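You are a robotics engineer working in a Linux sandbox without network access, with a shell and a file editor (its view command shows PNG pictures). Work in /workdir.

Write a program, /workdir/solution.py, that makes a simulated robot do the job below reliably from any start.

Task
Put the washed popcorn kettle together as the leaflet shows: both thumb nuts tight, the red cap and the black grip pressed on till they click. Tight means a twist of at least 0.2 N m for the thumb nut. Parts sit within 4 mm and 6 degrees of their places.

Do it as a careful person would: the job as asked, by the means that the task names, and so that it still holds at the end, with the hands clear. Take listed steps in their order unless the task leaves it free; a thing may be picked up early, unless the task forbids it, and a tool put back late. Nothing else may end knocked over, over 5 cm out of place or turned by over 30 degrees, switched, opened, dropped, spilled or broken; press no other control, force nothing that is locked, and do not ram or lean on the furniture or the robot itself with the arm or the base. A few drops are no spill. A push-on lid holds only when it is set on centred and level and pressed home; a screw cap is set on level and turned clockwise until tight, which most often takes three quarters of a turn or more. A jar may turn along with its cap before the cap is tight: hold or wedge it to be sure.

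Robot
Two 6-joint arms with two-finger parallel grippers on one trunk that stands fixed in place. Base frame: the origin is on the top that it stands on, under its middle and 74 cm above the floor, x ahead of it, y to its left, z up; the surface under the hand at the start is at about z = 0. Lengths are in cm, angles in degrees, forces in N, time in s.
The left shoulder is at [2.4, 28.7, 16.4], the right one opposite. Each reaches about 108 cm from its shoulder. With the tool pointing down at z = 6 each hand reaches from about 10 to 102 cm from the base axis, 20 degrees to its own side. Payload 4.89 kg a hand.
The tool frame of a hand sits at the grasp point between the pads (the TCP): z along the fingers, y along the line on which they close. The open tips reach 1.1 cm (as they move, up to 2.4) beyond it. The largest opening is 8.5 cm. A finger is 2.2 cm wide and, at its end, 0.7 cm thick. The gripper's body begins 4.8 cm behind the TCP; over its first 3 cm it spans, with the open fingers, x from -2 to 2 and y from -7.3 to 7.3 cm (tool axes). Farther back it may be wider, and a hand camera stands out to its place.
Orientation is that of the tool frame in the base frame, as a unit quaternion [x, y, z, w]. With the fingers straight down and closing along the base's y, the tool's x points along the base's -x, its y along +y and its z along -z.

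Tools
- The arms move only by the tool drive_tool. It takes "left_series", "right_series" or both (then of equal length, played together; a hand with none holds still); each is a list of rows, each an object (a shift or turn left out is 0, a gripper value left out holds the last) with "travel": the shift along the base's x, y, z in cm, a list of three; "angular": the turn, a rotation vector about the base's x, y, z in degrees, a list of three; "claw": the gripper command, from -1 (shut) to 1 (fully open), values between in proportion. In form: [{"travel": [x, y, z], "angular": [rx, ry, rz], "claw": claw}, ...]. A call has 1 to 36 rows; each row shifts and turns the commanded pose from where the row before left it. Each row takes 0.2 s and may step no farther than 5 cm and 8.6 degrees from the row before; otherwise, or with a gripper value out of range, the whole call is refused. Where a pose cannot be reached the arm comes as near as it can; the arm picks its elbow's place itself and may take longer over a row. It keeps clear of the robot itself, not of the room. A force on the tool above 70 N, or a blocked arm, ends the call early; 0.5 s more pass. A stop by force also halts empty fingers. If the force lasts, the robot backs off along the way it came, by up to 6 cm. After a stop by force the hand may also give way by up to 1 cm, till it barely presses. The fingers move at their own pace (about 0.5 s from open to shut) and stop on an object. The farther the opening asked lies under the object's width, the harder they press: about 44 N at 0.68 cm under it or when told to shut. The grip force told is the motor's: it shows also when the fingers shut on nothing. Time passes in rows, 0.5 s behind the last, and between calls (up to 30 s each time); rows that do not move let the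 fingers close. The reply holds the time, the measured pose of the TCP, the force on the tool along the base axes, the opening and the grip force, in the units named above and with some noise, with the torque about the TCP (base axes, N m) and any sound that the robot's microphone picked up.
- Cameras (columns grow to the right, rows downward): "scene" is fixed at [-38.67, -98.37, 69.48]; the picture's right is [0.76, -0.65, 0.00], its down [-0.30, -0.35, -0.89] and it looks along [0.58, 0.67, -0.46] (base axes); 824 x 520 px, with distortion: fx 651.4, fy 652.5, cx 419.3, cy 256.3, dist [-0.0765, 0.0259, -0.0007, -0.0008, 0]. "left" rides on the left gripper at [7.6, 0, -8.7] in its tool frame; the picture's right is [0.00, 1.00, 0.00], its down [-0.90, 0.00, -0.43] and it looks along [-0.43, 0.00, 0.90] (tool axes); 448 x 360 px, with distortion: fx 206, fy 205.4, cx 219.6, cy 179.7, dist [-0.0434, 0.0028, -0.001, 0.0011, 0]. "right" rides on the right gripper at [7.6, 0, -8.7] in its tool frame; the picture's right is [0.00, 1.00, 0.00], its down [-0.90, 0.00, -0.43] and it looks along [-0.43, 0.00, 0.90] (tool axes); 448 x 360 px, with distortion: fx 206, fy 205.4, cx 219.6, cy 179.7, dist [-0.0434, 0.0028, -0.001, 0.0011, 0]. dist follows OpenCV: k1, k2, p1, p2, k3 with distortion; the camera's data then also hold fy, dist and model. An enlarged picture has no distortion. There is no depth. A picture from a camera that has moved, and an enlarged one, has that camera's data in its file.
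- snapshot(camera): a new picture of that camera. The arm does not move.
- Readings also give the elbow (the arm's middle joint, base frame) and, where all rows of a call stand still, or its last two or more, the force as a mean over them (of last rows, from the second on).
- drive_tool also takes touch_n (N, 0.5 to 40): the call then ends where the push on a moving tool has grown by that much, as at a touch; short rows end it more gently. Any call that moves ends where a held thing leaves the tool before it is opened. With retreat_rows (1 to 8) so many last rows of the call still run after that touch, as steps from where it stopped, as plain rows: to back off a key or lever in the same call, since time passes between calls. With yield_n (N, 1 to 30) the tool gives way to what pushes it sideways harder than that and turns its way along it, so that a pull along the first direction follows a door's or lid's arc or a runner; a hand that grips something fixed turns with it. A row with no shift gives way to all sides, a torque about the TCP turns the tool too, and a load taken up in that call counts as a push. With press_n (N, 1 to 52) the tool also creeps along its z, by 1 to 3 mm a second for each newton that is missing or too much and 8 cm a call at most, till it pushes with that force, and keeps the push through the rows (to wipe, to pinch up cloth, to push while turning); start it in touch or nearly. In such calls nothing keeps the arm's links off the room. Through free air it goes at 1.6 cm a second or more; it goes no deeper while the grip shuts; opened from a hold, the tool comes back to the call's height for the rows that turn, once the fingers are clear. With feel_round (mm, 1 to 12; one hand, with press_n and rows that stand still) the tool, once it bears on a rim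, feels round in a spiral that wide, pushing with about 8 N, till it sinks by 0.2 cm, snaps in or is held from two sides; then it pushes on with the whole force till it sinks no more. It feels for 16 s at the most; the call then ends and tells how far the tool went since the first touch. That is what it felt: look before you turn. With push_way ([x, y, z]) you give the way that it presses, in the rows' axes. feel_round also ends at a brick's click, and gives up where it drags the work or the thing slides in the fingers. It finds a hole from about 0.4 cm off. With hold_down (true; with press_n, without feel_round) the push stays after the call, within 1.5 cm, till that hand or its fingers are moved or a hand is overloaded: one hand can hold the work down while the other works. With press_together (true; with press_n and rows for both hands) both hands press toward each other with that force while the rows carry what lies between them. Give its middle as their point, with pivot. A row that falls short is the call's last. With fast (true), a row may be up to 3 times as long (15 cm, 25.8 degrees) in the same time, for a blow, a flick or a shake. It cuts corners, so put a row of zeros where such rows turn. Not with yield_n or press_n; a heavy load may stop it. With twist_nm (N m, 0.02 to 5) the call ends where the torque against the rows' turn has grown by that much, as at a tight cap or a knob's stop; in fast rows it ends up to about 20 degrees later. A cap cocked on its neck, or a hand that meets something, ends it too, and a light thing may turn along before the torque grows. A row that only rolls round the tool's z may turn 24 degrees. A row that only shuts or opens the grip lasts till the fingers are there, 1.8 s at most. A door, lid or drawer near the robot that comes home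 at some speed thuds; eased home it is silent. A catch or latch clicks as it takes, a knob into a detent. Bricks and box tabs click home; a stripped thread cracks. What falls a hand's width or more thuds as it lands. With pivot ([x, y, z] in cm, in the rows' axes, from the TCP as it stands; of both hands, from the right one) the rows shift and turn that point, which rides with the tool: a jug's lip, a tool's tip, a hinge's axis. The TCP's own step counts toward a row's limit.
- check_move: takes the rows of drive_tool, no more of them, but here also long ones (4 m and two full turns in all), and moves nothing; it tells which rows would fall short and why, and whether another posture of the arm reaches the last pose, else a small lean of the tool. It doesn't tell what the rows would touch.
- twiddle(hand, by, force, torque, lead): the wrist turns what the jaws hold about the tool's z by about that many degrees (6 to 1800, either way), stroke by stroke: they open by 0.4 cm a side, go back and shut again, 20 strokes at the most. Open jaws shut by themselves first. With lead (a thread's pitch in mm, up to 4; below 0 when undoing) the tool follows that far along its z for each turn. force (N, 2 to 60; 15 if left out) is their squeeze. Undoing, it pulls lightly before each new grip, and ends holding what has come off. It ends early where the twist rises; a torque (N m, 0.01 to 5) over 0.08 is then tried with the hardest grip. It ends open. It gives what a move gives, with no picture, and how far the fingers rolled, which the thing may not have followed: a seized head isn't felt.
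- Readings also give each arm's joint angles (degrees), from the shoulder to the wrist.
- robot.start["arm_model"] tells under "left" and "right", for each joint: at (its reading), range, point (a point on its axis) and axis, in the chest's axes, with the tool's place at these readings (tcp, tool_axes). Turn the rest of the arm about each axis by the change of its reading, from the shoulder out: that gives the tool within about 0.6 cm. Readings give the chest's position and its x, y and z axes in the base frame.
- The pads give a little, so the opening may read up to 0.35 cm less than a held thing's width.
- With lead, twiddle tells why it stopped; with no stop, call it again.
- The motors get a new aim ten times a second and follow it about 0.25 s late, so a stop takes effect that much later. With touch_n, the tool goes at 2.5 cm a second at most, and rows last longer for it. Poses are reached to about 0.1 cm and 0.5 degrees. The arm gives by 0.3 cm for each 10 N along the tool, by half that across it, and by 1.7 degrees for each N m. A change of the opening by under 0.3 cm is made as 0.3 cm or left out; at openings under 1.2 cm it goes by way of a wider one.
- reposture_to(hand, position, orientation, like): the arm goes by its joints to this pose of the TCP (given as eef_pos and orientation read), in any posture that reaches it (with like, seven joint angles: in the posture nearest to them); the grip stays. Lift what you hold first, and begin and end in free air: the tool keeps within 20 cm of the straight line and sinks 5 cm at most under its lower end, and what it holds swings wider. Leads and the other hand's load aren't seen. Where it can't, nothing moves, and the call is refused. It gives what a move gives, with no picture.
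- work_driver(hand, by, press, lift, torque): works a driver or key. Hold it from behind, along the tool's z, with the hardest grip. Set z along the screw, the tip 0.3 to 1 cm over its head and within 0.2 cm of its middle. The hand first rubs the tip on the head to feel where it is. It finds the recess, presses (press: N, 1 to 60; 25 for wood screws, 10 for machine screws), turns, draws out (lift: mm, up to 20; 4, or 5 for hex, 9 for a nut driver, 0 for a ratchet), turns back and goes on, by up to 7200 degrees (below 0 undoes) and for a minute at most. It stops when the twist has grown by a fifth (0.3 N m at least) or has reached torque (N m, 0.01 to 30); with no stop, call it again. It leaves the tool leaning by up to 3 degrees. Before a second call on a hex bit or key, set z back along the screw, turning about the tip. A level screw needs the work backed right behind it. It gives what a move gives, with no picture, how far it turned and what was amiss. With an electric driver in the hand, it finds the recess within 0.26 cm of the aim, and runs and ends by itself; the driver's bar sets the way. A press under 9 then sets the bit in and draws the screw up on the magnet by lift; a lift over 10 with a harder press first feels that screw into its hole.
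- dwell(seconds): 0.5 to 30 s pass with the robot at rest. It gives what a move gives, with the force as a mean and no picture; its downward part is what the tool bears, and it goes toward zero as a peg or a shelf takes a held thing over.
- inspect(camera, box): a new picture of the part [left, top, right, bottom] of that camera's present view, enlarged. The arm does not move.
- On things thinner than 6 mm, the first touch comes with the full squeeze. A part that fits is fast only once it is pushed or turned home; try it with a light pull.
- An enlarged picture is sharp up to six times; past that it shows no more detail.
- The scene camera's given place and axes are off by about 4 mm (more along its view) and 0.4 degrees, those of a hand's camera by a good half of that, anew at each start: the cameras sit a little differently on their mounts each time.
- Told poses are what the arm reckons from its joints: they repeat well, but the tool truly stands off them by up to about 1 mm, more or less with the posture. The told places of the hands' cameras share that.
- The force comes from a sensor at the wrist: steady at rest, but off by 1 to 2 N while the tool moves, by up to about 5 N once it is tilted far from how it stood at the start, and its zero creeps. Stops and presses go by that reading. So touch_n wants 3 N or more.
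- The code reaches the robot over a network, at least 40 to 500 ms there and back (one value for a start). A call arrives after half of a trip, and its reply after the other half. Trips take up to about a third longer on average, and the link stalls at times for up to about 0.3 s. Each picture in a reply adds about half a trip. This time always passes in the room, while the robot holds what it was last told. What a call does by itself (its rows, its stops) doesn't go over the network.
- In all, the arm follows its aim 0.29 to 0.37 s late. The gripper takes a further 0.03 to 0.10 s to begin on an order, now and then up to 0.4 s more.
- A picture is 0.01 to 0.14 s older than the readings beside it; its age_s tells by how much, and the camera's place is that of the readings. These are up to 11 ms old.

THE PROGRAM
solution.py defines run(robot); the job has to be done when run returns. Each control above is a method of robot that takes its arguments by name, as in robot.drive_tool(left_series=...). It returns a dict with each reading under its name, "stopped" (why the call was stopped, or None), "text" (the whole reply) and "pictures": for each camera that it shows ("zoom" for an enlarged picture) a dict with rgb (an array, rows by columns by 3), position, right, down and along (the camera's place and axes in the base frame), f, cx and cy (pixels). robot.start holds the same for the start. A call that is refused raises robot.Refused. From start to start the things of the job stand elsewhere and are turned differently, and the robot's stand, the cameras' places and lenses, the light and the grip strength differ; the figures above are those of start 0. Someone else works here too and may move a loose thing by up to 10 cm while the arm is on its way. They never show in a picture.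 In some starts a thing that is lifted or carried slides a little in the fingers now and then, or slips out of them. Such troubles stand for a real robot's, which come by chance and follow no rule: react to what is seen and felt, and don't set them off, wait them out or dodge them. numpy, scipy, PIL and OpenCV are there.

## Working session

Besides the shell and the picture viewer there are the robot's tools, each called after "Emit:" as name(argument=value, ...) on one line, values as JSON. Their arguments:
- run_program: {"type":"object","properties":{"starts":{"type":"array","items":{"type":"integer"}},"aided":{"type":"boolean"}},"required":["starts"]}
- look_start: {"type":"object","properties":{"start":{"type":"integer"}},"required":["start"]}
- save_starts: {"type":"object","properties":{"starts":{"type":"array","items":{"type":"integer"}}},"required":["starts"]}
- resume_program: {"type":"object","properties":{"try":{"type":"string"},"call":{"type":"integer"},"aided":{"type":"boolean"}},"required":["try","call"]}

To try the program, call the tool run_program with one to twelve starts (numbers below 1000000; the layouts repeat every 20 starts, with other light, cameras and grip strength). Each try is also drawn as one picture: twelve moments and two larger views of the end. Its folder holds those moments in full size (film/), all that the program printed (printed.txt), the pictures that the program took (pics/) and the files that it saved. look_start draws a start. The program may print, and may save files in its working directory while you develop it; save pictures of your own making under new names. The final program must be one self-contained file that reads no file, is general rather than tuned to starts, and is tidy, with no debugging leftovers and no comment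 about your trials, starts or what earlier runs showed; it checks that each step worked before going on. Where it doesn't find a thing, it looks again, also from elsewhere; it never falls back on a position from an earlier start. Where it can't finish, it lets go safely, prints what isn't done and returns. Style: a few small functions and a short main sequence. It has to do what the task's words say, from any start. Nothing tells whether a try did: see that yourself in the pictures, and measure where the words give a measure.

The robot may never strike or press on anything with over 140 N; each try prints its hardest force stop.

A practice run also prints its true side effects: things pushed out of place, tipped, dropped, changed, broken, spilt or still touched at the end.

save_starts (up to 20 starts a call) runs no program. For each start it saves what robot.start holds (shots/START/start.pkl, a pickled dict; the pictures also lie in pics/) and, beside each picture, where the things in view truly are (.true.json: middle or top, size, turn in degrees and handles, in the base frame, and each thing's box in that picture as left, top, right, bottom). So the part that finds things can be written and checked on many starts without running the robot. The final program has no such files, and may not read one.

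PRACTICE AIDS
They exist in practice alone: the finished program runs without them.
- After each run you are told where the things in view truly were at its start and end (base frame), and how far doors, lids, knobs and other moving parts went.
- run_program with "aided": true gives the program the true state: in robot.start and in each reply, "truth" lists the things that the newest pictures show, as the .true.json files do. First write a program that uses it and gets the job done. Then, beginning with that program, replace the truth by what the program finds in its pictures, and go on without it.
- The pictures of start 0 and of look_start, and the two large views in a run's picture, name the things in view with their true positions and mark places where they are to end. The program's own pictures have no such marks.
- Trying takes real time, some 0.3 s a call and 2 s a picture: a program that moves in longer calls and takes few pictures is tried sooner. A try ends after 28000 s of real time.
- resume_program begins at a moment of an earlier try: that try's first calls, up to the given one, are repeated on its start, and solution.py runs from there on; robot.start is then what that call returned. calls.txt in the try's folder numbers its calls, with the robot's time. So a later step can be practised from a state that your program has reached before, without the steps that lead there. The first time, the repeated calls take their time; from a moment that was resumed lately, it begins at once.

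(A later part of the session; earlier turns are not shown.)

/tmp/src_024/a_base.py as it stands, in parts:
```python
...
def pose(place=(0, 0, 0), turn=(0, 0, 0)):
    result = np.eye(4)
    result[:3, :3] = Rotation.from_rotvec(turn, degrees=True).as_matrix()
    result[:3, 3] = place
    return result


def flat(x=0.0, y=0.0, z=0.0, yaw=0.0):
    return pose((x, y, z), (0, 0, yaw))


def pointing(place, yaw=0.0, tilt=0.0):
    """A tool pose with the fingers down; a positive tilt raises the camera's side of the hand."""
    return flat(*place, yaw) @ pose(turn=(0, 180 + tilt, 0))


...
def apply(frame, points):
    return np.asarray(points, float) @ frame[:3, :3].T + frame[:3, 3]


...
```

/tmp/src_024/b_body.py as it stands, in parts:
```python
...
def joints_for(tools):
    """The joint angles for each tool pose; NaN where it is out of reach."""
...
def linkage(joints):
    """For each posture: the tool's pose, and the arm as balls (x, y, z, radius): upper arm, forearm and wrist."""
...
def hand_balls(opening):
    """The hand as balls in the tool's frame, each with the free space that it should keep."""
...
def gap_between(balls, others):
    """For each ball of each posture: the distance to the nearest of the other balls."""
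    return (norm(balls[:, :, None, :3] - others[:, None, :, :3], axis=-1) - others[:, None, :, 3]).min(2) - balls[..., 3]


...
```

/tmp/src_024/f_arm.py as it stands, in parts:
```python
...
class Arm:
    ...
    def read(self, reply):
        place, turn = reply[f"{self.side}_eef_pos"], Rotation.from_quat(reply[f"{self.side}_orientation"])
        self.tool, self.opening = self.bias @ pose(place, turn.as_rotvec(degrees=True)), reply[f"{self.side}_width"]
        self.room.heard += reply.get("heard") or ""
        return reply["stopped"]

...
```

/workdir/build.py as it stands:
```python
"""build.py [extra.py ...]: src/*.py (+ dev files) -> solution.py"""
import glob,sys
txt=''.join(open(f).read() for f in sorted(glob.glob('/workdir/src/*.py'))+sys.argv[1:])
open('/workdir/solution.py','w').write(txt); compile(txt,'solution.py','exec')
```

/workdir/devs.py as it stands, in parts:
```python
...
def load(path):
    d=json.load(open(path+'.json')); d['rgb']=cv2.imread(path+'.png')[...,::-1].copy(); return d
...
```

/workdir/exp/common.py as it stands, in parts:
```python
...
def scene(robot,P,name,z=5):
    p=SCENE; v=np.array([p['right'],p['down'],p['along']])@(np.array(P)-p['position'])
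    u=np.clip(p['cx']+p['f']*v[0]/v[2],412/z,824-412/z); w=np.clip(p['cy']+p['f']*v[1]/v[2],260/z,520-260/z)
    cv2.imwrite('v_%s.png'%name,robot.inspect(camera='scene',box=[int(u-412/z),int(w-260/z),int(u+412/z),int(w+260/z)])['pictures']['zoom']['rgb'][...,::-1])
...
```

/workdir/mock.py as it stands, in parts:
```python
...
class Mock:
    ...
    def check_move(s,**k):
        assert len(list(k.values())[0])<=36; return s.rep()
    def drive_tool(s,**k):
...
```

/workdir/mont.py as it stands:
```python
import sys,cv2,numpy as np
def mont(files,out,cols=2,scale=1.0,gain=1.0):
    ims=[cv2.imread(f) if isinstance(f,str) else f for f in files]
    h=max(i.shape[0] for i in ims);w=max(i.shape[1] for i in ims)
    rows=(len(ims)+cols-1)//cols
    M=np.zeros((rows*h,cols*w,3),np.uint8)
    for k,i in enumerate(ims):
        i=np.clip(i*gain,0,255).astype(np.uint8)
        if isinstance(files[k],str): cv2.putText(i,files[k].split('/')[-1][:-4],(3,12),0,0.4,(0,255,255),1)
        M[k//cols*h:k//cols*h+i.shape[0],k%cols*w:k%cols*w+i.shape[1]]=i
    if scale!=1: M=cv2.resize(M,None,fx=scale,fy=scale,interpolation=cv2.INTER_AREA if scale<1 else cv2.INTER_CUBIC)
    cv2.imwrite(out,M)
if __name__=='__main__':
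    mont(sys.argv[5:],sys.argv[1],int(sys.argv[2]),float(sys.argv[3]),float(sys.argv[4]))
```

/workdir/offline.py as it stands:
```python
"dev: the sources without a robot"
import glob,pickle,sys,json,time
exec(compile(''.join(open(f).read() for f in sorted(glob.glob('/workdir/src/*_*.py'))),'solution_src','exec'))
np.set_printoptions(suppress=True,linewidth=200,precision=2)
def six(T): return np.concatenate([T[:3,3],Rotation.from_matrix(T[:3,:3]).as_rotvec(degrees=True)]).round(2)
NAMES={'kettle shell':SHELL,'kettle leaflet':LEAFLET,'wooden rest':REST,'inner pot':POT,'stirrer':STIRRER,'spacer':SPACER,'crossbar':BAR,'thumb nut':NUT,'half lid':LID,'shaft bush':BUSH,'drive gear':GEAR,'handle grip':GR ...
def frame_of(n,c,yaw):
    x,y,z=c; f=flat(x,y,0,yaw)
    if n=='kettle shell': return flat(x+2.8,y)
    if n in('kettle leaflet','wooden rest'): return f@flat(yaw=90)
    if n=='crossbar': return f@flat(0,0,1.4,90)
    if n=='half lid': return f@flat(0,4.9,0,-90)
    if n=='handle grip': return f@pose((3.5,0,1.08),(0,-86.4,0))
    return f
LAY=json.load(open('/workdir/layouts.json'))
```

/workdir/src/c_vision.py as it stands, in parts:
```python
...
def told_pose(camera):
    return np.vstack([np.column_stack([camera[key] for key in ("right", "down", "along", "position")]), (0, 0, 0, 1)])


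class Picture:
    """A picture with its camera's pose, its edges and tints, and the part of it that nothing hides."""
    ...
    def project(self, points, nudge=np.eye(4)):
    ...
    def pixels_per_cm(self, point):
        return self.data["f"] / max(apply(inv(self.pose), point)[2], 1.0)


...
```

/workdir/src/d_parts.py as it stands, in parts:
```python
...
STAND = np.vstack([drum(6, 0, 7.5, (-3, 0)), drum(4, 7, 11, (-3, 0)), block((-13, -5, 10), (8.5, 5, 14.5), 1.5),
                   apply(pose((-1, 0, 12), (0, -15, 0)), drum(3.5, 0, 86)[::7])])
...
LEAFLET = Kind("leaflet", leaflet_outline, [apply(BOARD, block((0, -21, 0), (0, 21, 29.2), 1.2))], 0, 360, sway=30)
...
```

```bash
cd /workdir && ls exp; sed -n '/^345 /,/^407 /p' runs/025_start72/printed.txt | cut -c1-220; sed -n '/^454 /,/^460 /p;/^549 /,/^555 /p' runs/025_start72/printed.txt | cut -c1-220; sed -n 368,376p runs/025_start72/calls.txt; sed -n 455,462p runs/025_start72/calls.txt; ls runs/025_start72 runs/025_start72/film
```

```text
common.py
e1.py
e2.py
e3.py
e4.py
e5.py
e6.py
flip.py
lay.py
log.py
survey_only.py
345  499    see r spacer 0.29 at [ 25.92 -20.17   0.  ] yaw -0.5 tilt 0 n 107 d [-0.08 -0.17] 0.0 
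345  499    see r spacer 0.94 at [ 25.22 -20.05   0.9 ] yaw -177.7 tilt 90 n 108 d [-1.58 -0.04] -177.2 true-c [-0.   0.  -0.1] yaw 92.0 tilt 90
345  499 ##### MESSED tilt 90
345  499 ===== spacer [ 25.2 -20.1] real 459
349  504    see r stud 1.00 at [34.95 -7.38 -0.  ] yaw -0.1 tilt 0 n 48 d [-0.01  0.01] -0.0 
353  508    see r spacer 0.82 at [ 25.19 -20.01   0.9 ] yaw -178.6 tilt 90 n 109 d [-0.02  0.04] -1.0 true-c [ 0.  -0.  -0.1] yaw 92.0 tilt 90
353  508    see r spacer 0.48 at [ 25.99 -20.     0.  ] yaw -177.7 tilt 0 n 105 d [-0.03  0.02] -0.0 
353  508    see r spacer 0.92 at [ 26.75 -19.98   0.9 ] yaw 1.5 tilt 90 n 109 d [1.53 0.08] 179.1 true-c [ 0.  -0.  -0.1] yaw 92.0 tilt 90
353  508   ! take Trouble it lies otherwise than it seemed
spacer: it lies otherwise than it seemed
357  513    see r stud 0.98 at [34.95 -7.39 -0.  ] yaw -0.1 tilt 0 n 48 d [-0.01 -0.01] -0.0 
361  518    see r spacer 0.82 at [ 26.74 -19.98   0.9 ] yaw 1.4 tilt 90 n 109 d [-0.01 -0.01] -0.0 true-c [ 0.1  0.  -0.1] yaw 92.0 tilt 90
361  518    see r spacer 0.39 at [ 25.93 -20.     0.  ] yaw 1.5 tilt 0 n 105 d [-0.02 -0.01] -0.0 
361  518    see r spacer 0.87 at [ 25.16 -20.02   0.9 ] yaw -178.6 tilt 90 n 109 d [-1.59 -0.05] 179.9 true-c [ 0.   0.  -0.1] yaw 92.0 tilt 90
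369  529    shut 0.81 w 1.63 [ 0.   -0.06 -0.02  0.13 -0.    0.  ]
369  529    free 0.97 w 1.63 [-0.32 -0.   -0.2  -0.19  1.45  0.  ]
370  530   took right lean 0/89 hold [-1.25  0.01  1.87] w 1.63
372  536   STOPPED drive_tool stopped in row 20 (right hand): the arm was blocked; the commanded pose is now the measured one
372  536   ! travel Trouble the right arm was stopped on its way
spacer: the right arm was stopped on its way
372  536   >> put_back
376  553     sink 2.86 [ 25.55 -20.46   4.06] F [0.3, -0.3, -0.5] calls 2
382  560    see r stud 0.98 at [34.96 -7.39 -0.  ] yaw -0.1 tilt 0 n 48 d [ 0.   -0.01] -0.0 
382  560   >> STAGING [ 26.8 -20. ] tilt 90 -> 90
386  565    see r spacer 0.86 at [ 26.79 -19.6    0.9 ] yaw -91.1 tilt 90 n 108 d [0.05 0.39] -2.5 true-c [ 0.  -0.  -0.1] yaw 89.0 tilt 90
386  565    see r spacer 0.39 at [ 25.97 -19.58   0.  ] yaw -88.6 tilt 0 n 106 d [0.04 0.42] -0.0 
386  565    see r spacer 0.84 at [ 26.79 -19.59   0.9 ] yaw -1.0 tilt 90 n 108 d [0.84 1.21] 87.6 true-c [ 0.  -0.  -0.1] yaw 89.0 tilt 90
394  577    shut 0.00 w 0.0 [0. 0. 0. 0. 0. 0.]
396  580   ! take Trouble the fingers did not get it
spacer: the fingers did not get it
400  584    see r stud 0.98 at [34.98 -7.41 -0.  ] yaw -0.1 tilt 0 n 48 d [ 0.02 -0.02] -0.0 
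406  604   travel l [ 19. -19.   8.] lean 45 18s
407  604    see l spacer 0.08 at [ 27.21 -19.48   0.9 ] yaw -52.9 tilt 90 n 108 d [0.42 0.12] 38.2 
454  682   took right lean 0/90 hold [ 1.12 -0.01  1.86] w 1.63
457  690    free 1.00 w 1.63 [-0.04 -0.03  0.04 -0.02 -0.19 -0.  ]
457  690   firm  w 1.63
458  696   STOPPED drive_tool stopped in row 23 (right hand): the force on the tool passed its limit at 70 N (the readings are from after the stop); the commanded pose is now the measured one
459  697     sink 0.59 [ 25.67 -20.14   2.75] F [-0.9, 0.5, -0.5] calls 2
459  697   lower True part-seat [-0.01 -0.12 -0.01]
465  708    see r stud 1.00 at [34.95 -7.38 -0.  ] yaw -0.1 tilt 0 n 48 d [-0.01  0.01] -0.0 
465  708   >> STAGING [ 26.8 -20. ] tilt 90 -> 90
469  717    see r spacer 0.86 at [ 26.79 -20.12   0.9 ] yaw -0.0 tilt 90 n 109 d [-0.01 -0.12] -0.0 true-c [ 0.   0.  -0.1] yaw -90.0 tilt 90
469  717    see r spacer 0.44 at [ 26.   -20.12   0.  ] yaw -0.0 tilt 0 n 105 d [-0.   -0.12] -0.0 
469  717    see r spacer 0.86 at [ 26.79 -20.12   0.9 ] yaw -0.0 tilt 90 n 109 d [-0.01 -0.12] -0.0 true-c [ 0.   0.  -0.1] yaw -90.0 tilt 90
477  728    shut 0.85 w 1.67 [-0.    0.02  0.09  0.12  0.    0.  ]
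477  728    free 1.00 w 1.67 [-0.26 -0.    0.16  0.03 -1.37  0.  ]
478  730   took right lean 0/90 hold [1.14 0.02 1.87] w 1.63
481  731    free 1.00 w 1.63 [-0.11  0.04  0.02 -0.11 -0.13 -0.  ]
481  731   SLID [-0.11  0.04  0.01 -0.11 -0.13 -0.  ] w 1.63
484  733    free 1.00 w 1.63 [ 0.03 -0.02 -0.01 -0.03 -0.07 -0.  ]
484  733   firm  w 1.63
486  740     sink 0.51 [ 25.69 -20.06   2.79] F [-0.6, -0.3, 0.0] calls 2
486  740   lower True part-seat [ 0.01 -0.03 -0.09]
492  751    see r stud 0.98 at [34.98 -7.38 -0.  ] yaw -0.1 tilt 0 n 48 d [0.02 0.01] -0.0 
492  751   >> STAGING [ 26.8 -20. ] tilt 90 -> 90
496  760    see r spacer 0.88 at [ 26.89 -20.06   0.9 ] yaw 0.8 tilt 90 n 109 d [ 0.09 -0.06] 0.8 true-c [ 0.  -0.  -0.1] yaw -90.0 tilt 90
496  760    see r spacer 0.42 at [ 26.09 -20.07   0.  ] yaw -0.0 tilt 0 n 105 d [ 0.09 -0.07] -0.0 
496  760    see r spacer 0.88 at [ 25.32 -20.08   0.9 ] yaw -179.1 tilt 90 n 109 d [-1.48 -0.08] -179.1 true-c [-0.  -0.  -0.1] yaw -90.0 tilt 90
503  770    shut 0.87 w 1.67 [ 0.    0.04  0.04 -0.12  0.   -0.  ]
503  770    free 1.00 w 1.67 [-0.26 -0.    0.16 -0.02 -1.39  0.  ]
504  771   took right lean 0/90 hold [ 1.24 -0.    1.83] w 1.67
507  773    free 1.00 w 1.67 [-0.05 -0.03  0.02 -0.01 -0.16 -0.  ]
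507  773   firm  w 1.67
509  780     sink 0.59 [ 25.57 -19.97   2.72] F [-0.2, 0.2, 0.2] calls 2
509  780   lower True part-seat [ 0.01  0.04 -0.01]
515  791    see r stud 0.98 at [34.95 -7.39 -0.  ] yaw -0.1 tilt 0 n 48 d [-0.01  0.  ] -0.0 
515  791   >> STAGING [ 26.8 -20. ] tilt 90 -> 90
519  799    see r spacer 0.89 at [ 26.85 -19.94   0.9 ] yaw 0.8 tilt 90 n 109 d [0.05 0.06] 0.8 true-c [-0.   0.1 -0.1] yaw -90.0 tilt 90
519  799    see r spacer 0.42 at [ 26.05 -19.95   0.  ] yaw -0.0 tilt 0 n 105 d [0.05 0.05] -0.0 
519  799    see r spacer 0.89 at [ 26.85 -19.94   0.9 ] yaw 0.8 tilt 90 n 109 d [0.05 0.06] 0.8 true-c [-0.   0.1 -0.1] yaw -90.0 tilt 90
524  807    shut 0.87 w 1.63 [ 0.   -0.04  0.04  0.01 -0.    0.  ]
524  807    free 1.00 w 1.63 [-0.26 -0.    0.16  0.06 -1.5  -0.  ]
525  808   took right lean 0/90 hold [1.25 0.03 1.86] w 1.63
528  810    free 1.00 w 1.63 [-0.02  0.01 -0.   -0.01 -0.09  0.  ]
528  810   firm  w 1.63
530  817     sink 0.57 [ 25.53 -19.98   2.73] F [-0.3, 0.4, -0.3] calls 2
530  817   lower True part-seat [-0.03  0.   -0.04]
536  828    see r stud 0.98 at [34.96 -7.41 -0.  ] yaw -0.1 tilt 0 n 48 d [-0.   -0.02] -0.0 
536  828   >> STAGING [ 26.8 -20. ] tilt 90 -> 90
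540  837    see r spacer 0.88 at [ 26.8 -20.    0.9] yaw 1.1 tilt 90 n 109 d [-0. -0.] 1.1 true-c [ 0.   0.  -0.1] yaw -90.0 tilt 90
540  837    see r spacer 0.39 at [ 26.   -20.02   0.  ] yaw -0.0 tilt 0 n 105 d [ 0.   -0.02] -0.0 
540  837    see r spacer 0.88 at [ 26.8 -20.    0.9] yaw 1.1 tilt 90 n 109 d [-0. -0.] 1.1 true-c [ 0.   0.  -0.1] yaw -90.0 tilt 90
548  848    shut 0.85 w 1.67 [ 0.   -0.02  0.03 -0.27 -0.   -0.  ]
548  848    free 1.00 w 1.67 [-0.22 -0.    0.14 -0.17 -1.47 -0.  ]
549  850   took right lean 0/89 hold [1.14 0.02 1.81] w 1.67
549  850   took right lean 0/89 hold [1.14 0.02 1.81] w 1.67
552  851    free 1.00 w 1.67 [-0.08  0.    0.04 -0.11 -0.23 -0.  ]
552  851    free 1.00 w 1.67 [-0.08  0.    0.04 -0.11 -0.23 -0.  ]
552  851   firm  w 1.67
552  851   firm  w 1.67
554  858   STOPPED drive_tool stopped in row 2 (right hand): the force on the tool passed its limit at 70 N (the readings are from after the stop); the commanded pose is now the measured one
554  858   STOPPED drive_tool stopped in row 2 (right hand): the force on the tool passed its limit at 70 N (the readings are from after the stop); the commanded pose is now the measured one
554  858     sink 0.58 [ 25.67 -20.05   2.68] F [-0.4, -0.6, -0.9] calls 2
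554  858     sink 0.58 [ 25.67 -20.05   2.68] F [-0.4, -0.6, -0.9] calls 2
554  858   lower True part-seat [ 0.02 -0.06 -0.02]
554  858   lower True part-seat [ 0.02 -0.06 -0.02]
560  869    see r stud 0.98 at [34.96 -7.38 -0.  ] yaw -0.1 tilt 0 n 48 d [0.   0.01] -0.0 
560  869    see r stud 0.98 at [34.96 -7.38 -0.  ] yaw -0.1 tilt 0 n 48 d [0.   0.01] -0.0 
560  869   >> STAGING [ 26.8 -20. ] tilt 90 -> 90
560  869   >> STAGING [ 26.8 -20. ] tilt 90 -> 90
564  878    see r spacer 0.84 at [ 26.89 -20.05   0.9 ] yaw 0.3 tilt 90 n 109 d [ 0.09 -0.05] 0.3 true-c [ 0.   0.1 -0.1] yaw -90.0 tilt 90
564  878    see r spacer 0.84 at [ 26.89 -20.05   0.9 ] yaw 0.3 tilt 90 n 109 d [ 0.09 -0.05] 0.3 true-c [ 0.   0.1 -0.1] yaw -90.0 tilt 90
564  878    see r spacer 0.43 at [ 26.09 -20.06   0.  ] yaw -0.0 tilt 0 n 105 d [ 0.09 -0.06] -0.0 
564  878    see r spacer 0.43 at [ 26.09 -20.06   0.  ] yaw -0.0 tilt 0 n 105 d [ 0.09 -0.06] -0.0 
564  878    see r spacer 0.85 at [ 25.32 -20.06   0.9 ] yaw -179.9 tilt 90 n 109 d [-1.48 -0.06] -179.9 true-c [-0.   0.1 -0.1] yaw -90.0 tilt 90
564  878    see r spacer 0.85 at [ 25.32 -20.06   0.9 ] yaw -179.9 tilt 90 n 109 d [-1.48 -0.06] -179.9 true-c [-0.   0.1 -0.1] yaw -90.0 tilt 90
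572  889    shut 0.86 w 1.63 [-0.   -0.06  0.03 -0.02 -0.   -0.  ]
572  889    shut 0.86 w 1.63 [-0.   -0.06  0.03 -0.02 -0.   -0.  ]
572  889    free 1.00 w 1.63 [-0.27 -0.    0.17  0.13 -1.41 -0.  ]
572  889    free 1.00 w 1.63 [-0.27 -0.    0.17  0.13 -1.41 -0.  ]
573  890   took right lean 0/90 hold [1.2  0.01 1.86] w 1.63
573  890   took right lean 0/90 hold [1.2  0.01 1.86] w 1.63
576  892    free 1.00 w 1.63 [-0.04  0.01 -0.01 -0.12 -0.16  0.  ]
576  892    free 1.00 w 1.63 [-0.04  0.01 -0.01 -0.12 -0.16  0.  ]
576  892   firm  w 1.63
576  892   firm  w 1.63
578  899     sink 0.59 [ 25.65 -19.97   2.75] F [-0.9, 0.5, -0.3] calls 2
578  899     sink 0.59 [ 25.65 -19.97   2.75] F [-0.9, 0.5, -0.3] calls 2
578  899   lower True part-seat [ 0.04  0.01 -0.01]
578  899   lower True part-seat [ 0.04  0.01 -0.01]
584  910    see r stud 0.98 at [34.98 -7.38 -0.  ] yaw -0.1 tilt 0 n 48 d [0.02 0.01] -0.0 
584  910    see r stud 0.98 at [34.98 -7.38 -0.  ] yaw -0.1 tilt 0 n 48 d [0.02 0.01] -0.0 
584  910   >> STAGING [ 26.8 -20. ] tilt 90 -> 90
584  910   >> STAGING [ 26.8 -20. ] tilt 90 -> 90
588  919    see r spacer 0.83 at [ 26.91 -20.     0.9 ] yaw 0.8 tilt 90 n 109 d [ 0.11 -0.  ] 0.8 true-c [-0.   0.  -0.1] yaw -90.0 tilt 90
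588  919    see r spacer 0.83 at [ 26.91 -20.     0.9 ] yaw 0.8 tilt 90 n 109 d [ 0.11 -0.  ] 0.8 true-c [-0.   0.  -0.1] yaw -90.0 tilt 90
588  919    see r spacer 0.44 at [ 26.12 -20.02   0.  ] yaw 0.0 tilt 0 n 105 d [ 0.12 -0.02] 0.0 
588  919    see r spacer 0.44 at [ 26.12 -20.02   0.  ] yaw 0.0 tilt 0 n 105 d [ 0.12 -0.02] 0.0 
588  919    see r spacer 0.83 at [ 26.91 -20.     0.9 ] yaw 0.8 tilt 90 n 109 d [ 0.11 -0.  ] 0.8 true-c [-0.   0.  -0.1] yaw -90.0 tilt 90
588  919    see r spacer 0.83 at [ 26.91 -20.     0.9 ] yaw 0.8 tilt 90 n 109 d [ 0.11 -0.  ] 0.8 true-c [-0.   0.  -0.1] yaw -90.0 tilt 90
595  929    shut 0.86 w 1.67 [ 0.    0.03  0.09 -0.41  0.   -0.  ]
595  929    shut 0.86 w 1.67 [ 0.    0.03  0.09 -0.41  0.   -0.  ]
595  929    free 1.00 w 1.67 [-0.24 -0.    0.15  0.02 -1.44 -0.  ]
595  929    free 1.00 w 1.67 [-0.24 -0.    0.15  0.02 -1.44 -0.  ]
596  931   took right lean 0/89 hold [1.17 0.02 1.86] w 1.67
596  931   took right lean 0/89 hold [1.17 0.02 1.86] w 1.67
599  932    free 1.00 w 1.67 [-0.05  0.    0.   -0.   -0.11 -0.  ]
599  932    free 1.00 w 1.67 [-0.05  0.    0.   -0.   -0.11 -0.  ]
599  932   firm  w 1.67
599  932   firm  w 1.67
601  939     sink 0.58 [ 25.67 -19.97   2.74] F [-0.5, -0.1, -0.5] calls 2
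601  939     sink 0.58 [ 25.67 -19.97   2.74] F [-0.5, -0.1, -0.5] calls 2
601  939   lower True part-seat [ 0.05  0.05 -0.02]
601  939   lower True part-seat [ 0.05  0.05 -0.02]
607  950    see r stud 0.98 at [34.96 -7.4  -0.  ] yaw -0.1 tilt 0 n 48 d [ 0.   -0.02] -0.0 
607  950    see r stud 0.98 at [34.96 -7.4  -0.  ] yaw -0.1 tilt 0 n 48 d [ 0.   -0.02] -0.0 
607  950   >> STAGING [ 26.8 -20. ] tilt 90 -> 90
607  950   >> STAGING [ 26.8 -20. ] tilt 90 -> 90
611  959    see r spacer 0.91 at [ 26.88 -19.97   0.9 ] yaw -0.2 tilt 90 n 109 d [0.08 0.03] -0.2 true-c [ 0.  -0.  -0.1] yaw -89.0 tilt 90
611  959    see r spacer 0.91 at [ 26.88 -19.97   0.9 ] yaw -0.2 tilt 90 n 109 d [0.08 0.03] -0.2 true-c [ 0.  -0.  -0.1] yaw -89.0 tilt 90
611  959    see r spacer 0.40 at [ 26.09 -19.97   0.  ] yaw -0.0 tilt 0 n 105 d [0.09 0.03] -0.0 
611  959    see r spacer 0.40 at [ 26.09 -19.97   0.  ] yaw -0.0 tilt 0 n 105 d [0.09 0.03] -0.0 
611  959    see r spacer 0.89 at [ 25.31 -19.96   0.9 ] yaw -179.9 tilt 90 n 109 d [-1.49  0.04] -179.9 true-c [-0.  -0.  -0.1] yaw -89.0 tilt 90
611  959    see r spacer 0.89 at [ 25.31 -19.96   0.9 ] yaw -179.9 tilt 90 n 109 d [-1.49  0.04] -179.9 true-c [-0.  -0.  -0.1] yaw -89.0 tilt 90
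617  968    shut 0.87 w 1.63 [0.   0.07 0.01 0.01 0.   0.  ]
617  968    shut 0.87 w 1.63 [0.   0.07 0.01 0.01 0.   0.  ]
617  968    free 1.00 w 1.63 [-0.26 -0.    0.16  0.05 -1.44  0.  ]
617  968    free 1.00 w 1.63 [-0.26 -0.    0.16  0.05 -1.44  0.  ]
618  970   took right lean 0/90 hold [ 1.23 -0.03  1.86] w 1.63
618  970   took right lean 0/90 hold [ 1.23 -0.03  1.86] w 1.63
621  971    free 1.00 w 1.63 [-0.02 -0.01  0.01 -0.02 -0.2   0.  ]
621  971    free 1.00 w 1.63 [-0.02 -0.01  0.01 -0.02 -0.2   0.  ]
621  971   firm  w 1.63
621  971   firm  w 1.63
623  978     sink 0.59 [ 25.57 -20.02   2.75] F [-1.0, -0.4, -0.5] calls 2
623  978     sink 0.59 [ 25.57 -20.02   2.75] F [-1.0, -0.4, -0.5] calls 2
623  978   lower True part-seat [-0.    0.01 -0.01]
623  978   lower True part-seat [-0.    0.01 -0.01]
629  990    see r stud 1.00 at [34.96 -7.4  -0.  ] yaw -0.1 tilt 0 n 48 d [-0.   -0.01] -0.0 
629  990    see r stud 1.00 at [34.96 -7.4  -0.  ] yaw -0.1 tilt 0 n 48 d [-0.   -0.01] -0.0 
629  990   >> STAGING [ 26.8 -20. ] tilt 90 -> 90
629  990   >> STAGING [ 26.8 -20. ] tilt 90 -> 90
633  998    see r spacer 0.85 at [ 26.85 -19.98   0.9 ] yaw 0.2 tilt 90 n 109 d [0.05 0.02] 0.2 true-c [ 0.  -0.  -0.1] yaw -90.0 tilt 90
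633  998    see r spacer 0.85 at [ 26.85 -19.98   0.9 ] yaw 0.2 tilt 90 n 109 d [0.05 0.02] 0.2 true-c [ 0.  -0.  -0.1] yaw -90.0 tilt 90
633  998    see r spacer 0.41 at [ 26.05 -19.98   0.  ] yaw -0.0 tilt 0 n 105 d [0.05 0.02] -0.0 
633  998    see r spacer 0.41 at [ 26.05 -19.98   0.  ] yaw -0.0 tilt 0 n 105 d [0.05 0.02] -0.0 
633  998    see r spacer 0.85 at [ 26.85 -19.98   0.9 ] yaw 0.2 tilt 90 n 109 d [0.05 0.02] 0.2 true-c [ 0.  -0.  -0.1] yaw -90.0 tilt 90
633  998    see r spacer 0.85 at [ 26.85 -19.98   0.9 ] yaw 0.2 tilt 90 n 109 d [0.05 0.02] 0.2 true-c [ 0.  -0.  -0.1] yaw -90.0 tilt 90
641 1009    shut 0.87 w 1.63 [ 0.   -0.04  0.05  0.09 -0.    0.  ]
641 1009    shut 0.87 w 1.63 [ 0.   -0.04  0.05  0.09 -0.    0.  ]
641 1009    free 1.00 w 1.63 [-0.29 -0.    0.18  0.06 -1.39 -0.  ]
641 1009    free 1.00 w 1.63 [-0.29 -0.    0.18  0.06 -1.39 -0.  ]
642 1011   took right lean 0/90 hold [ 1.23 -0.01  1.9 ] w 1.63
642 1011   took right lean 0/90 hold [ 1.23 -0.01  1.9 ] w 1.63
645 1012    free 1.00 w 1.63 [-0.03 -0.02 -0.   -0.02 -0.1  -0.  ]
645 1012    free 1.00 w 1.63 [-0.03 -0.02 -0.   -0.02 -0.1  -0.  ]
645 1012   firm  w 1.63
645 1012   firm  w 1.63
647 1019     sink 0.61 [ 25.54 -20.05   2.81] F [-1.8, 0.1, 0.4] calls 2
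647 1019     sink 0.61 [ 25.54 -20.05   2.81] F [-1.8, 0.1, 0.4] calls 2
647 1019   lower True part-seat [-0.04 -0.04  0.01]
647 1019   lower True part-seat [-0.04 -0.04  0.01]
649 1022   ! fit_on Trouble the spacer could not be fitted
649 1022   ! fit_on Trouble the spacer could not be fitted
Stopped: the spacer could not be fitted. Not done: spacer, crossbar, thumb nut, thumb nut, half lid, half lid, shaft bush, drive gear, black grip, red cap.
Stopped: the spacer could not be fitted. Not done: spacer, crossbar, thumb nut, thumb nut, half lid, half lid, shaft bush, drive gear, black grip, red cap.
653 1030 END real 939 cpu 60
653 1030 END real 939 cpu 60
368 528.9 s drive_tool
369 529.1 s inspect
370 530.4 s drive_tool
371 530.8 s check_move
372 535.9 s drive_tool
373 536.4 s check_move
374 541.8 s drive_tool
375 549.4 s drive_tool
376 552.6 s drive_tool
455 682.5 s check_move
456 690.3 s drive_tool
457 690.5 s inspect
458 695.9 s drive_tool
459 697.1 s drive_tool
460 698.3 s drive_tool
461 700.1 s drive_tool
462 701.4 s drive_tool
runs/025_start72:
calls.txt
film
film.png
pics
printed.txt
recs.pkl
solution.py

runs/025_start72/film:
00_0s.png
01_42s.png
02_80s.png
03_126s.png
04_179s.png
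05_253s.png
06_352s.png
07_483s.png
08_669s.png
09_791s.png
10_929s.png
11_1030s.png
```

View /workdir/runs/025_start72/film.png

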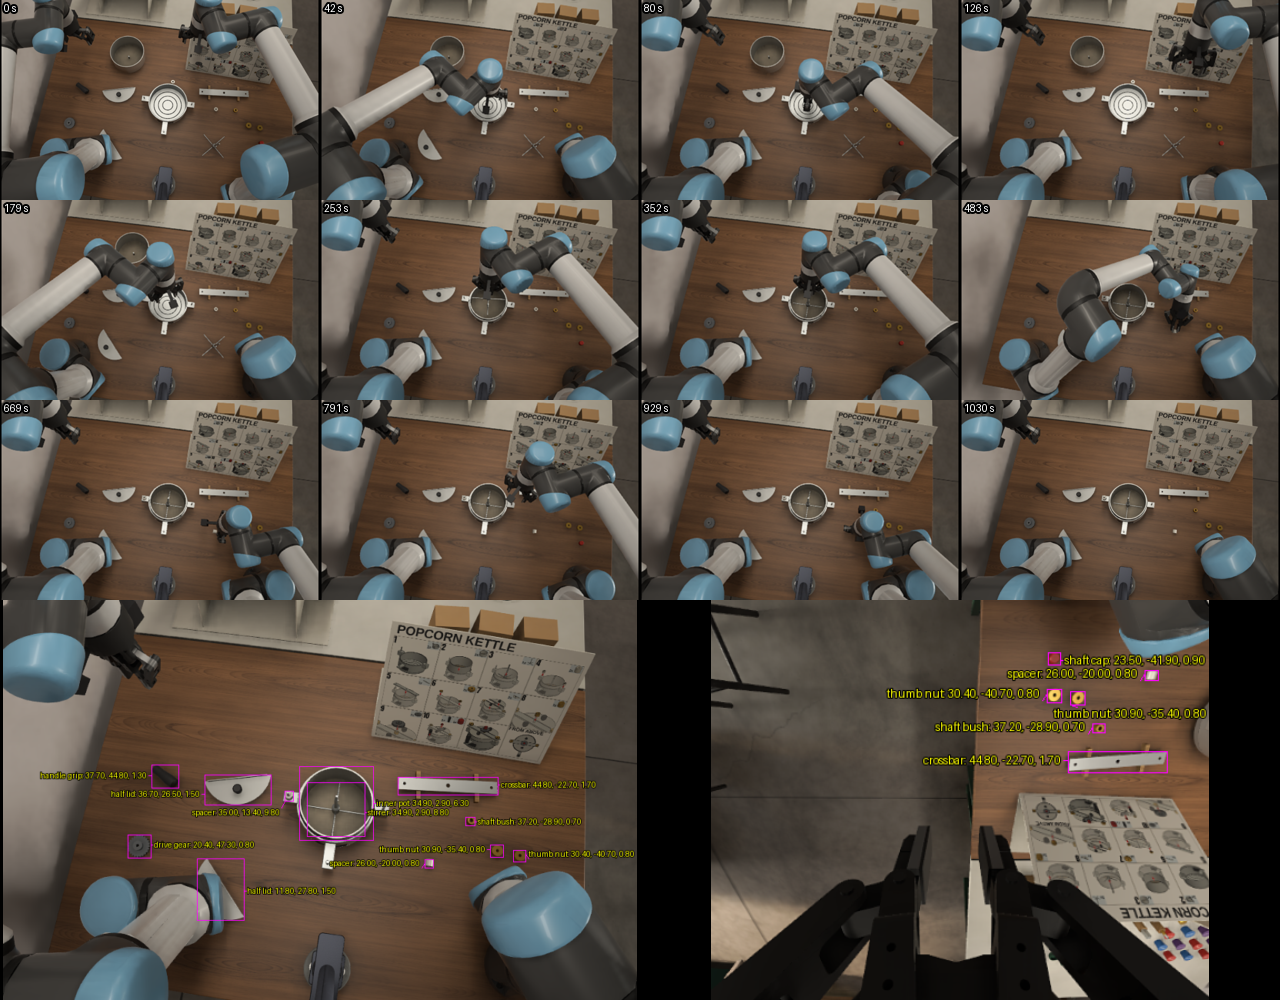

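```bash
cd /workdir && cat > exp/selfcol.py <<'E'
import pickle,re
def run(robot):
    r=robot.start; print(r['text'][:1500])
    robot.snapshot(camera='scene'); robot.snapshot(camera='left'); robot.snapshot(camera='right')
    def tool(r): return pose(r['right_eef_pos'],Rotation.from_quat(r['right_orientation']).as_rotvec(degrees=True))
    def series(T): return [{'travel':list(map(float,s)),'angular':list(map(float,t))} for s,t in map(step_between,T,T[1:])]
    T=tool(r); print('model joints',joints_for(T[None]))
    r=robot.drive_tool(right_series=[{'travel':[0,0,3]}]*5); print(r['text'][:600]); T=tool(r)
    q0=joints_for(T[None])[0]; q1=joints_for(pointing((42,-42,30))[None])[0]
    r=robot.drive_tool(right_series=series([T,*linkage(np.linspace(q0,q1,37)[1:])[0]])); print(r['text'][:600]); T=tool(r); q0=joints_for(T[None])[0]
    rng=np.random.default_rng(0); D=[]; stand=cKDTree(STAND); hb=hand_balls(2)
    while len(D)<700:
        G=flat(*rng.uniform((-5,-70,2),(50,20,25)),rng.uniform(0,360))@pose(turn=(0,180+rng.choice([0,15,30,45,45,60,90]),0))@flat(yaw=rng.uniform(0,360))
        q=joints_for(G[None])
        if np.isnan(q).any(): continue
        tools,(up,fo,wr)=linkage(q); hand=np.insert(apply(G,hb[:,:3]),3,hb[:,3],axis=1)[None]; outer=np.concatenate([wr,hand],1); al=np.concatenate([fo,outer],1)[0]
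        g=min(gap_between(outer,up).min(),gap_between(hand,fo).min()+1.5,(stand.query(al[:,:3])[0]-al[:,3]).min())
        if not -3<g<6: continue
        Q=q0+(q[0]-q0)*np.concatenate([np.linspace(0,.6,15)[1:],np.linspace(.6,1,23)[1:]])[:,None]
        try: t=robot.check_move(right_series=series([T,*linkage(Q)[0]]))['text']
        except robot.Refused as e: continue
        D.append((Q,t))
    pickle.dump(D,open('selfcol.pkl','wb'))
E
python3 build.py exp/selfcol.py
```

```text
(no output)
```

Emit:
resume_program(try="025_start72", call=372, aided=true)

```text
start 72: the program ran to its end; ended at 680 s after 705 calls; force stops 0; side effects: pk spacer0 is still touched; picture: runs/026_start72/film.png
truly, at the start (base frame, cm): inner pot middle [56.6, 25.3, 4.1], turned -22.0 degrees; stirrer middle [19.4, -20.2, 6.3], turned 137.0 degrees; crossbar middle [44.8, -22.7, 1.7], turned -85.0 degrees; spacer middle [46.9, 2.1, 0.8], turned -106.0 degrees; half lid middle [11.8, 27.8, 1.5], turned -137.0 degrees; spacer middle [36.4, -19.6, 0.8], turned -103.0 degrees; half lid middle [36.7, 26.5, 1.5], turned -76.0 degrees; shaft bush middle [37.2, -28.9, 0.7], turned -167.0 degrees; drive gear middle [20.4, 47.3, 0.8], turned -150.0 degrees; thumb nut middle [30.4, -40.7, 0.8], turned 173.0 degrees; thumb nut middle [30.9, -35.4, 0.8], turned 139.0 degrees; shaft cap middle [23.5, -41.9, 0.9], turned -173.0 degrees; handle grip middle [37.7, 44.8, 1.3], turned 61.0 degrees; kettle leaflet middle [63.2, -24.4, 13.3], turned -92.0 degrees; kettle shell middle [32.2, 3.0, 6.2], turned -90.0 degrees; wooden rest middle [44.8, -22.7, 0.7], turned -85.0 degrees
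truly, at the end (base frame, cm): inner pot middle [34.9, 2.9, 6.3], turned -1.0 degrees; stirrer middle [34.9, 2.9, 8.8], turned 180.0 degrees; crossbar middle [44.8, -22.7, 1.7], turned -85.0 degrees; spacer middle [42.7, -42.0, 28.0], turned 90.0 degrees; half lid middle [11.8, 27.8, 1.5], turned -137.0 degrees; spacer middle [35.0, 13.4, 9.8], turned -38.0 degrees; half lid middle [36.7, 26.5, 1.5], turned -76.0 degrees; shaft bush middle [37.2, -28.9, 0.7], turned -167.0 degrees; drive gear middle [20.4, 47.3, 0.8], turned -150.0 degrees; thumb nut middle [30.4, -40.7, 0.8], turned 173.0 degrees; thumb nut middle [30.9, -35.4, 0.8], turned 139.0 degrees; shaft cap middle [23.5, -41.9, 0.9], turned -173.0 degrees; handle grip middle [37.7, 44.8, 1.3], turned 61.0 degrees; kettle leaflet middle [64.2, -24.5, 13.3], turned -92.0 degrees; wooden rest middle [44.8, -22.7, 0.7], turned -85.0 degrees
t: 535.9
left_eef_pos: [41.98, 35.9, 46.0]
left_orientation: [0.174, 0.985, -0.002, -0.001]
left_force: [-0.1, 0.2, 0.1]
left_wrist_torque: [-0.01, 0.0, -0.02]
left_width: 2.79
left_grip_force: 0.0
left_joint angles: [-12.1, -17.6, 0.0, 87.8, 69.9, 89.9, -32.1]
left_elbow: [-6.4, 38.6, 56.91]
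right_eef_pos: [36.52, -8.38, 17.58]
right_orientation: [-0.184, -0.682, -0.181, 0.684]
right_force: [-1.1, 1.0, -3.2]
right_wrist_torque: [0.23, 0.37, 0.16]
right_width: 1.63
right_grip_force: 37.4
right_joint angles: [8.8, 33.5, 0.0, 94.8, 38.2, 51.3, 0.2]
right_elbow: [29.09, -37.71, 51.9]
right joints allow a turn about the tool's z of: [170.0, -170.0]
the right wrist leant on something, up to 22 N
chest position: [-0.0, 0.0, 16.39]
chest axes: [[1.0, 0.0, 0.0], [0.0, 1.0, 0.0], [0.0, 0.0, 1.0]]
stops so far: 1
stopped in row 20 (right hand): the arm was blocked; the commanded pose is now the measured one
model joints [[ 8.8185105  33.42533374 94.88213064 38.18716895 51.2610639   0.20145931]]
t: 538.6
left_eef_pos: [41.98, 35.9, 46.0]
left_orientation: [0.174, 0.985, -0.002, -0.001]
left_force: [-0.3, 0.0, 0.0]
left_wrist_torque: [0.02, -0.03, -0.02]
left_width: 2.79
left_grip_force: 0.0
left_joint angles: [-12.0, -17.6, 0.0, 87.8, 69.9, 89.9, -32.0]
left_elbow: [-6.4, 38.6, 56.91]
right_eef_pos: [36.53, -8.39, 32.61]
right_orientation: [-0.184, -0.683, -0.181, 0.683]
right_force: [-1.4, 1.4, -3.2]
right_wrist_torque: [0.24, 0.35, 0.14]
right_width: 1.63
right_grip_force: 36.8
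right_joint angles: [8.8, 23.7, 0.0, 85.1, 18.9, 51.3, 0.3]
right_elbow: [22.81, -38.7, 55.28]
right joint
t: 546.6
left_eef_pos: [41.98, 35.9, 46.0]
left_orientation: [0.174, 0.985, -0.002, -0.001]
left_force: [-0.4, 0.2, -0.2]
left_wrist_torque: [-0.01, -0.04, -0.02]
left_width: 2.79
left_grip_force: 0.0
left_joint angles: [-12.1, -17.6, 0.0, 87.8, 69.9, 89.9, -32.1]
left_elbow: [-6.4, 38.6, 56.91]
right_eef_pos: [42.0, -41.98, 29.92]
right_orientation: [0.002, 1.0, 0.0, -0.001]
right_force: [-0.1, 0.3, -1.1]
right_wrist_torque: [-0.05, -0.01, 0.02]
right_width: 1.63
right_grip_force: 37.0
right_joint angles: [-21.8, -21.7, 0.0, 114.2, 92.4, 90.0, -21.6]
right_elbow: [-8.3, -35.49, 55.9]
right jo
```

```bash
cd /workdir; ls runs/026_start72/pics | head; cat > /tmp/r2.py <<'E'
exec(open('/workdir/devs.py').read())
import glob
f=sorted(glob.glob('/workdir/runs/026_start72/pics/*scene.png'))[-1]; d=load(f[:-4]); print(f)
p=Picture(d,told_pose(d),np.zeros(2)); im=(255*(d['rgb']/255.)**.7).astype(np.uint8).copy()
q=np.array([[8.8,33.5,94.8,38.2,51.3,.2]]); T,(up,fo,wr)=linkage(q); print(wr[0].round(1))
L=frame_of('kettle leaflet',(63.2,-24.4,13.3),-92); c=apply(L,LEAFLET.cloud); t=cKDTree(c)
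print((t.query(wr[0,:,:3])[0]-wr[0,:,3]).round(1),(t.query(fo[0,:,:3])[0]-fo[0,:,3]).round(1))
im=cv2.resize(im,None,fx=2,fy=2)
for b in wr[0]: cv2.circle(im,tuple((2*p.project(b[None,:3])[0]).astype(int)),int(2*b[3]*p.pixels_per_cm(b[:3])),(0,255,0),1)
for uv in p.project(c)[::5]: cv2.circle(im,tuple((2*uv).astype(int)),1,(255,0,0),-1)
cv2.imwrite('/tmp/m.png',im[100:900,400:1500,::-1])
E
python3 /tmp/r2.py; grep "leaflet" runs/025_start72/printed.txt | head -3
```

```text
418_scene.json
418_scene.png
419_left.json
419_left.png
420_right.json
420_right.png
/workdir/runs/026_start72/pics/418_scene.png
[[ 59.6 -33.7  27.5   4.2]
 [ 59.  -29.5  27.5   4.2]
 [ 58.3 -25.3  27.5   4.2]
 [ 57.7 -21.1  27.5   4.2]
 [ 57.6 -20.5  23.5   4.2]
 [ 57.6 -20.5  20.    4.2]
 [ 57.6 -20.5  16.5   4.2]
 [ 59.3 -21.5  17.5   4.2]
 [ 55.4 -19.2  17.5   4.2]
 [ 51.5 -17.   17.5   4.2]]
[ 1.6  2.4  3.1  3.8  2.2  0.8 -0.7 -1.8  1.7  5.3] [39.1 40.1 41.  40.3 35.5 30.6 25.8 21.  16.2 11.4  6.7  2. ]
 14   16    see r leaflet 0.64 at [ 63.99 -20.65   0.  ] yaw -13.0 tilt 0 n 120 d [ 0.02 -1.75] -8.0 true-c [ 2.6 -4.5  0.1] yaw -92.0 tilt 0
 15   16    see r leaflet 0.72 at [73.15  4.2   0.  ] yaw -39.6 tilt 0 n 74 d [2.64 2.84] -9.6 true-c [ -7.3 -30.8   0.1] yaw -92.0 tilt 0
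```

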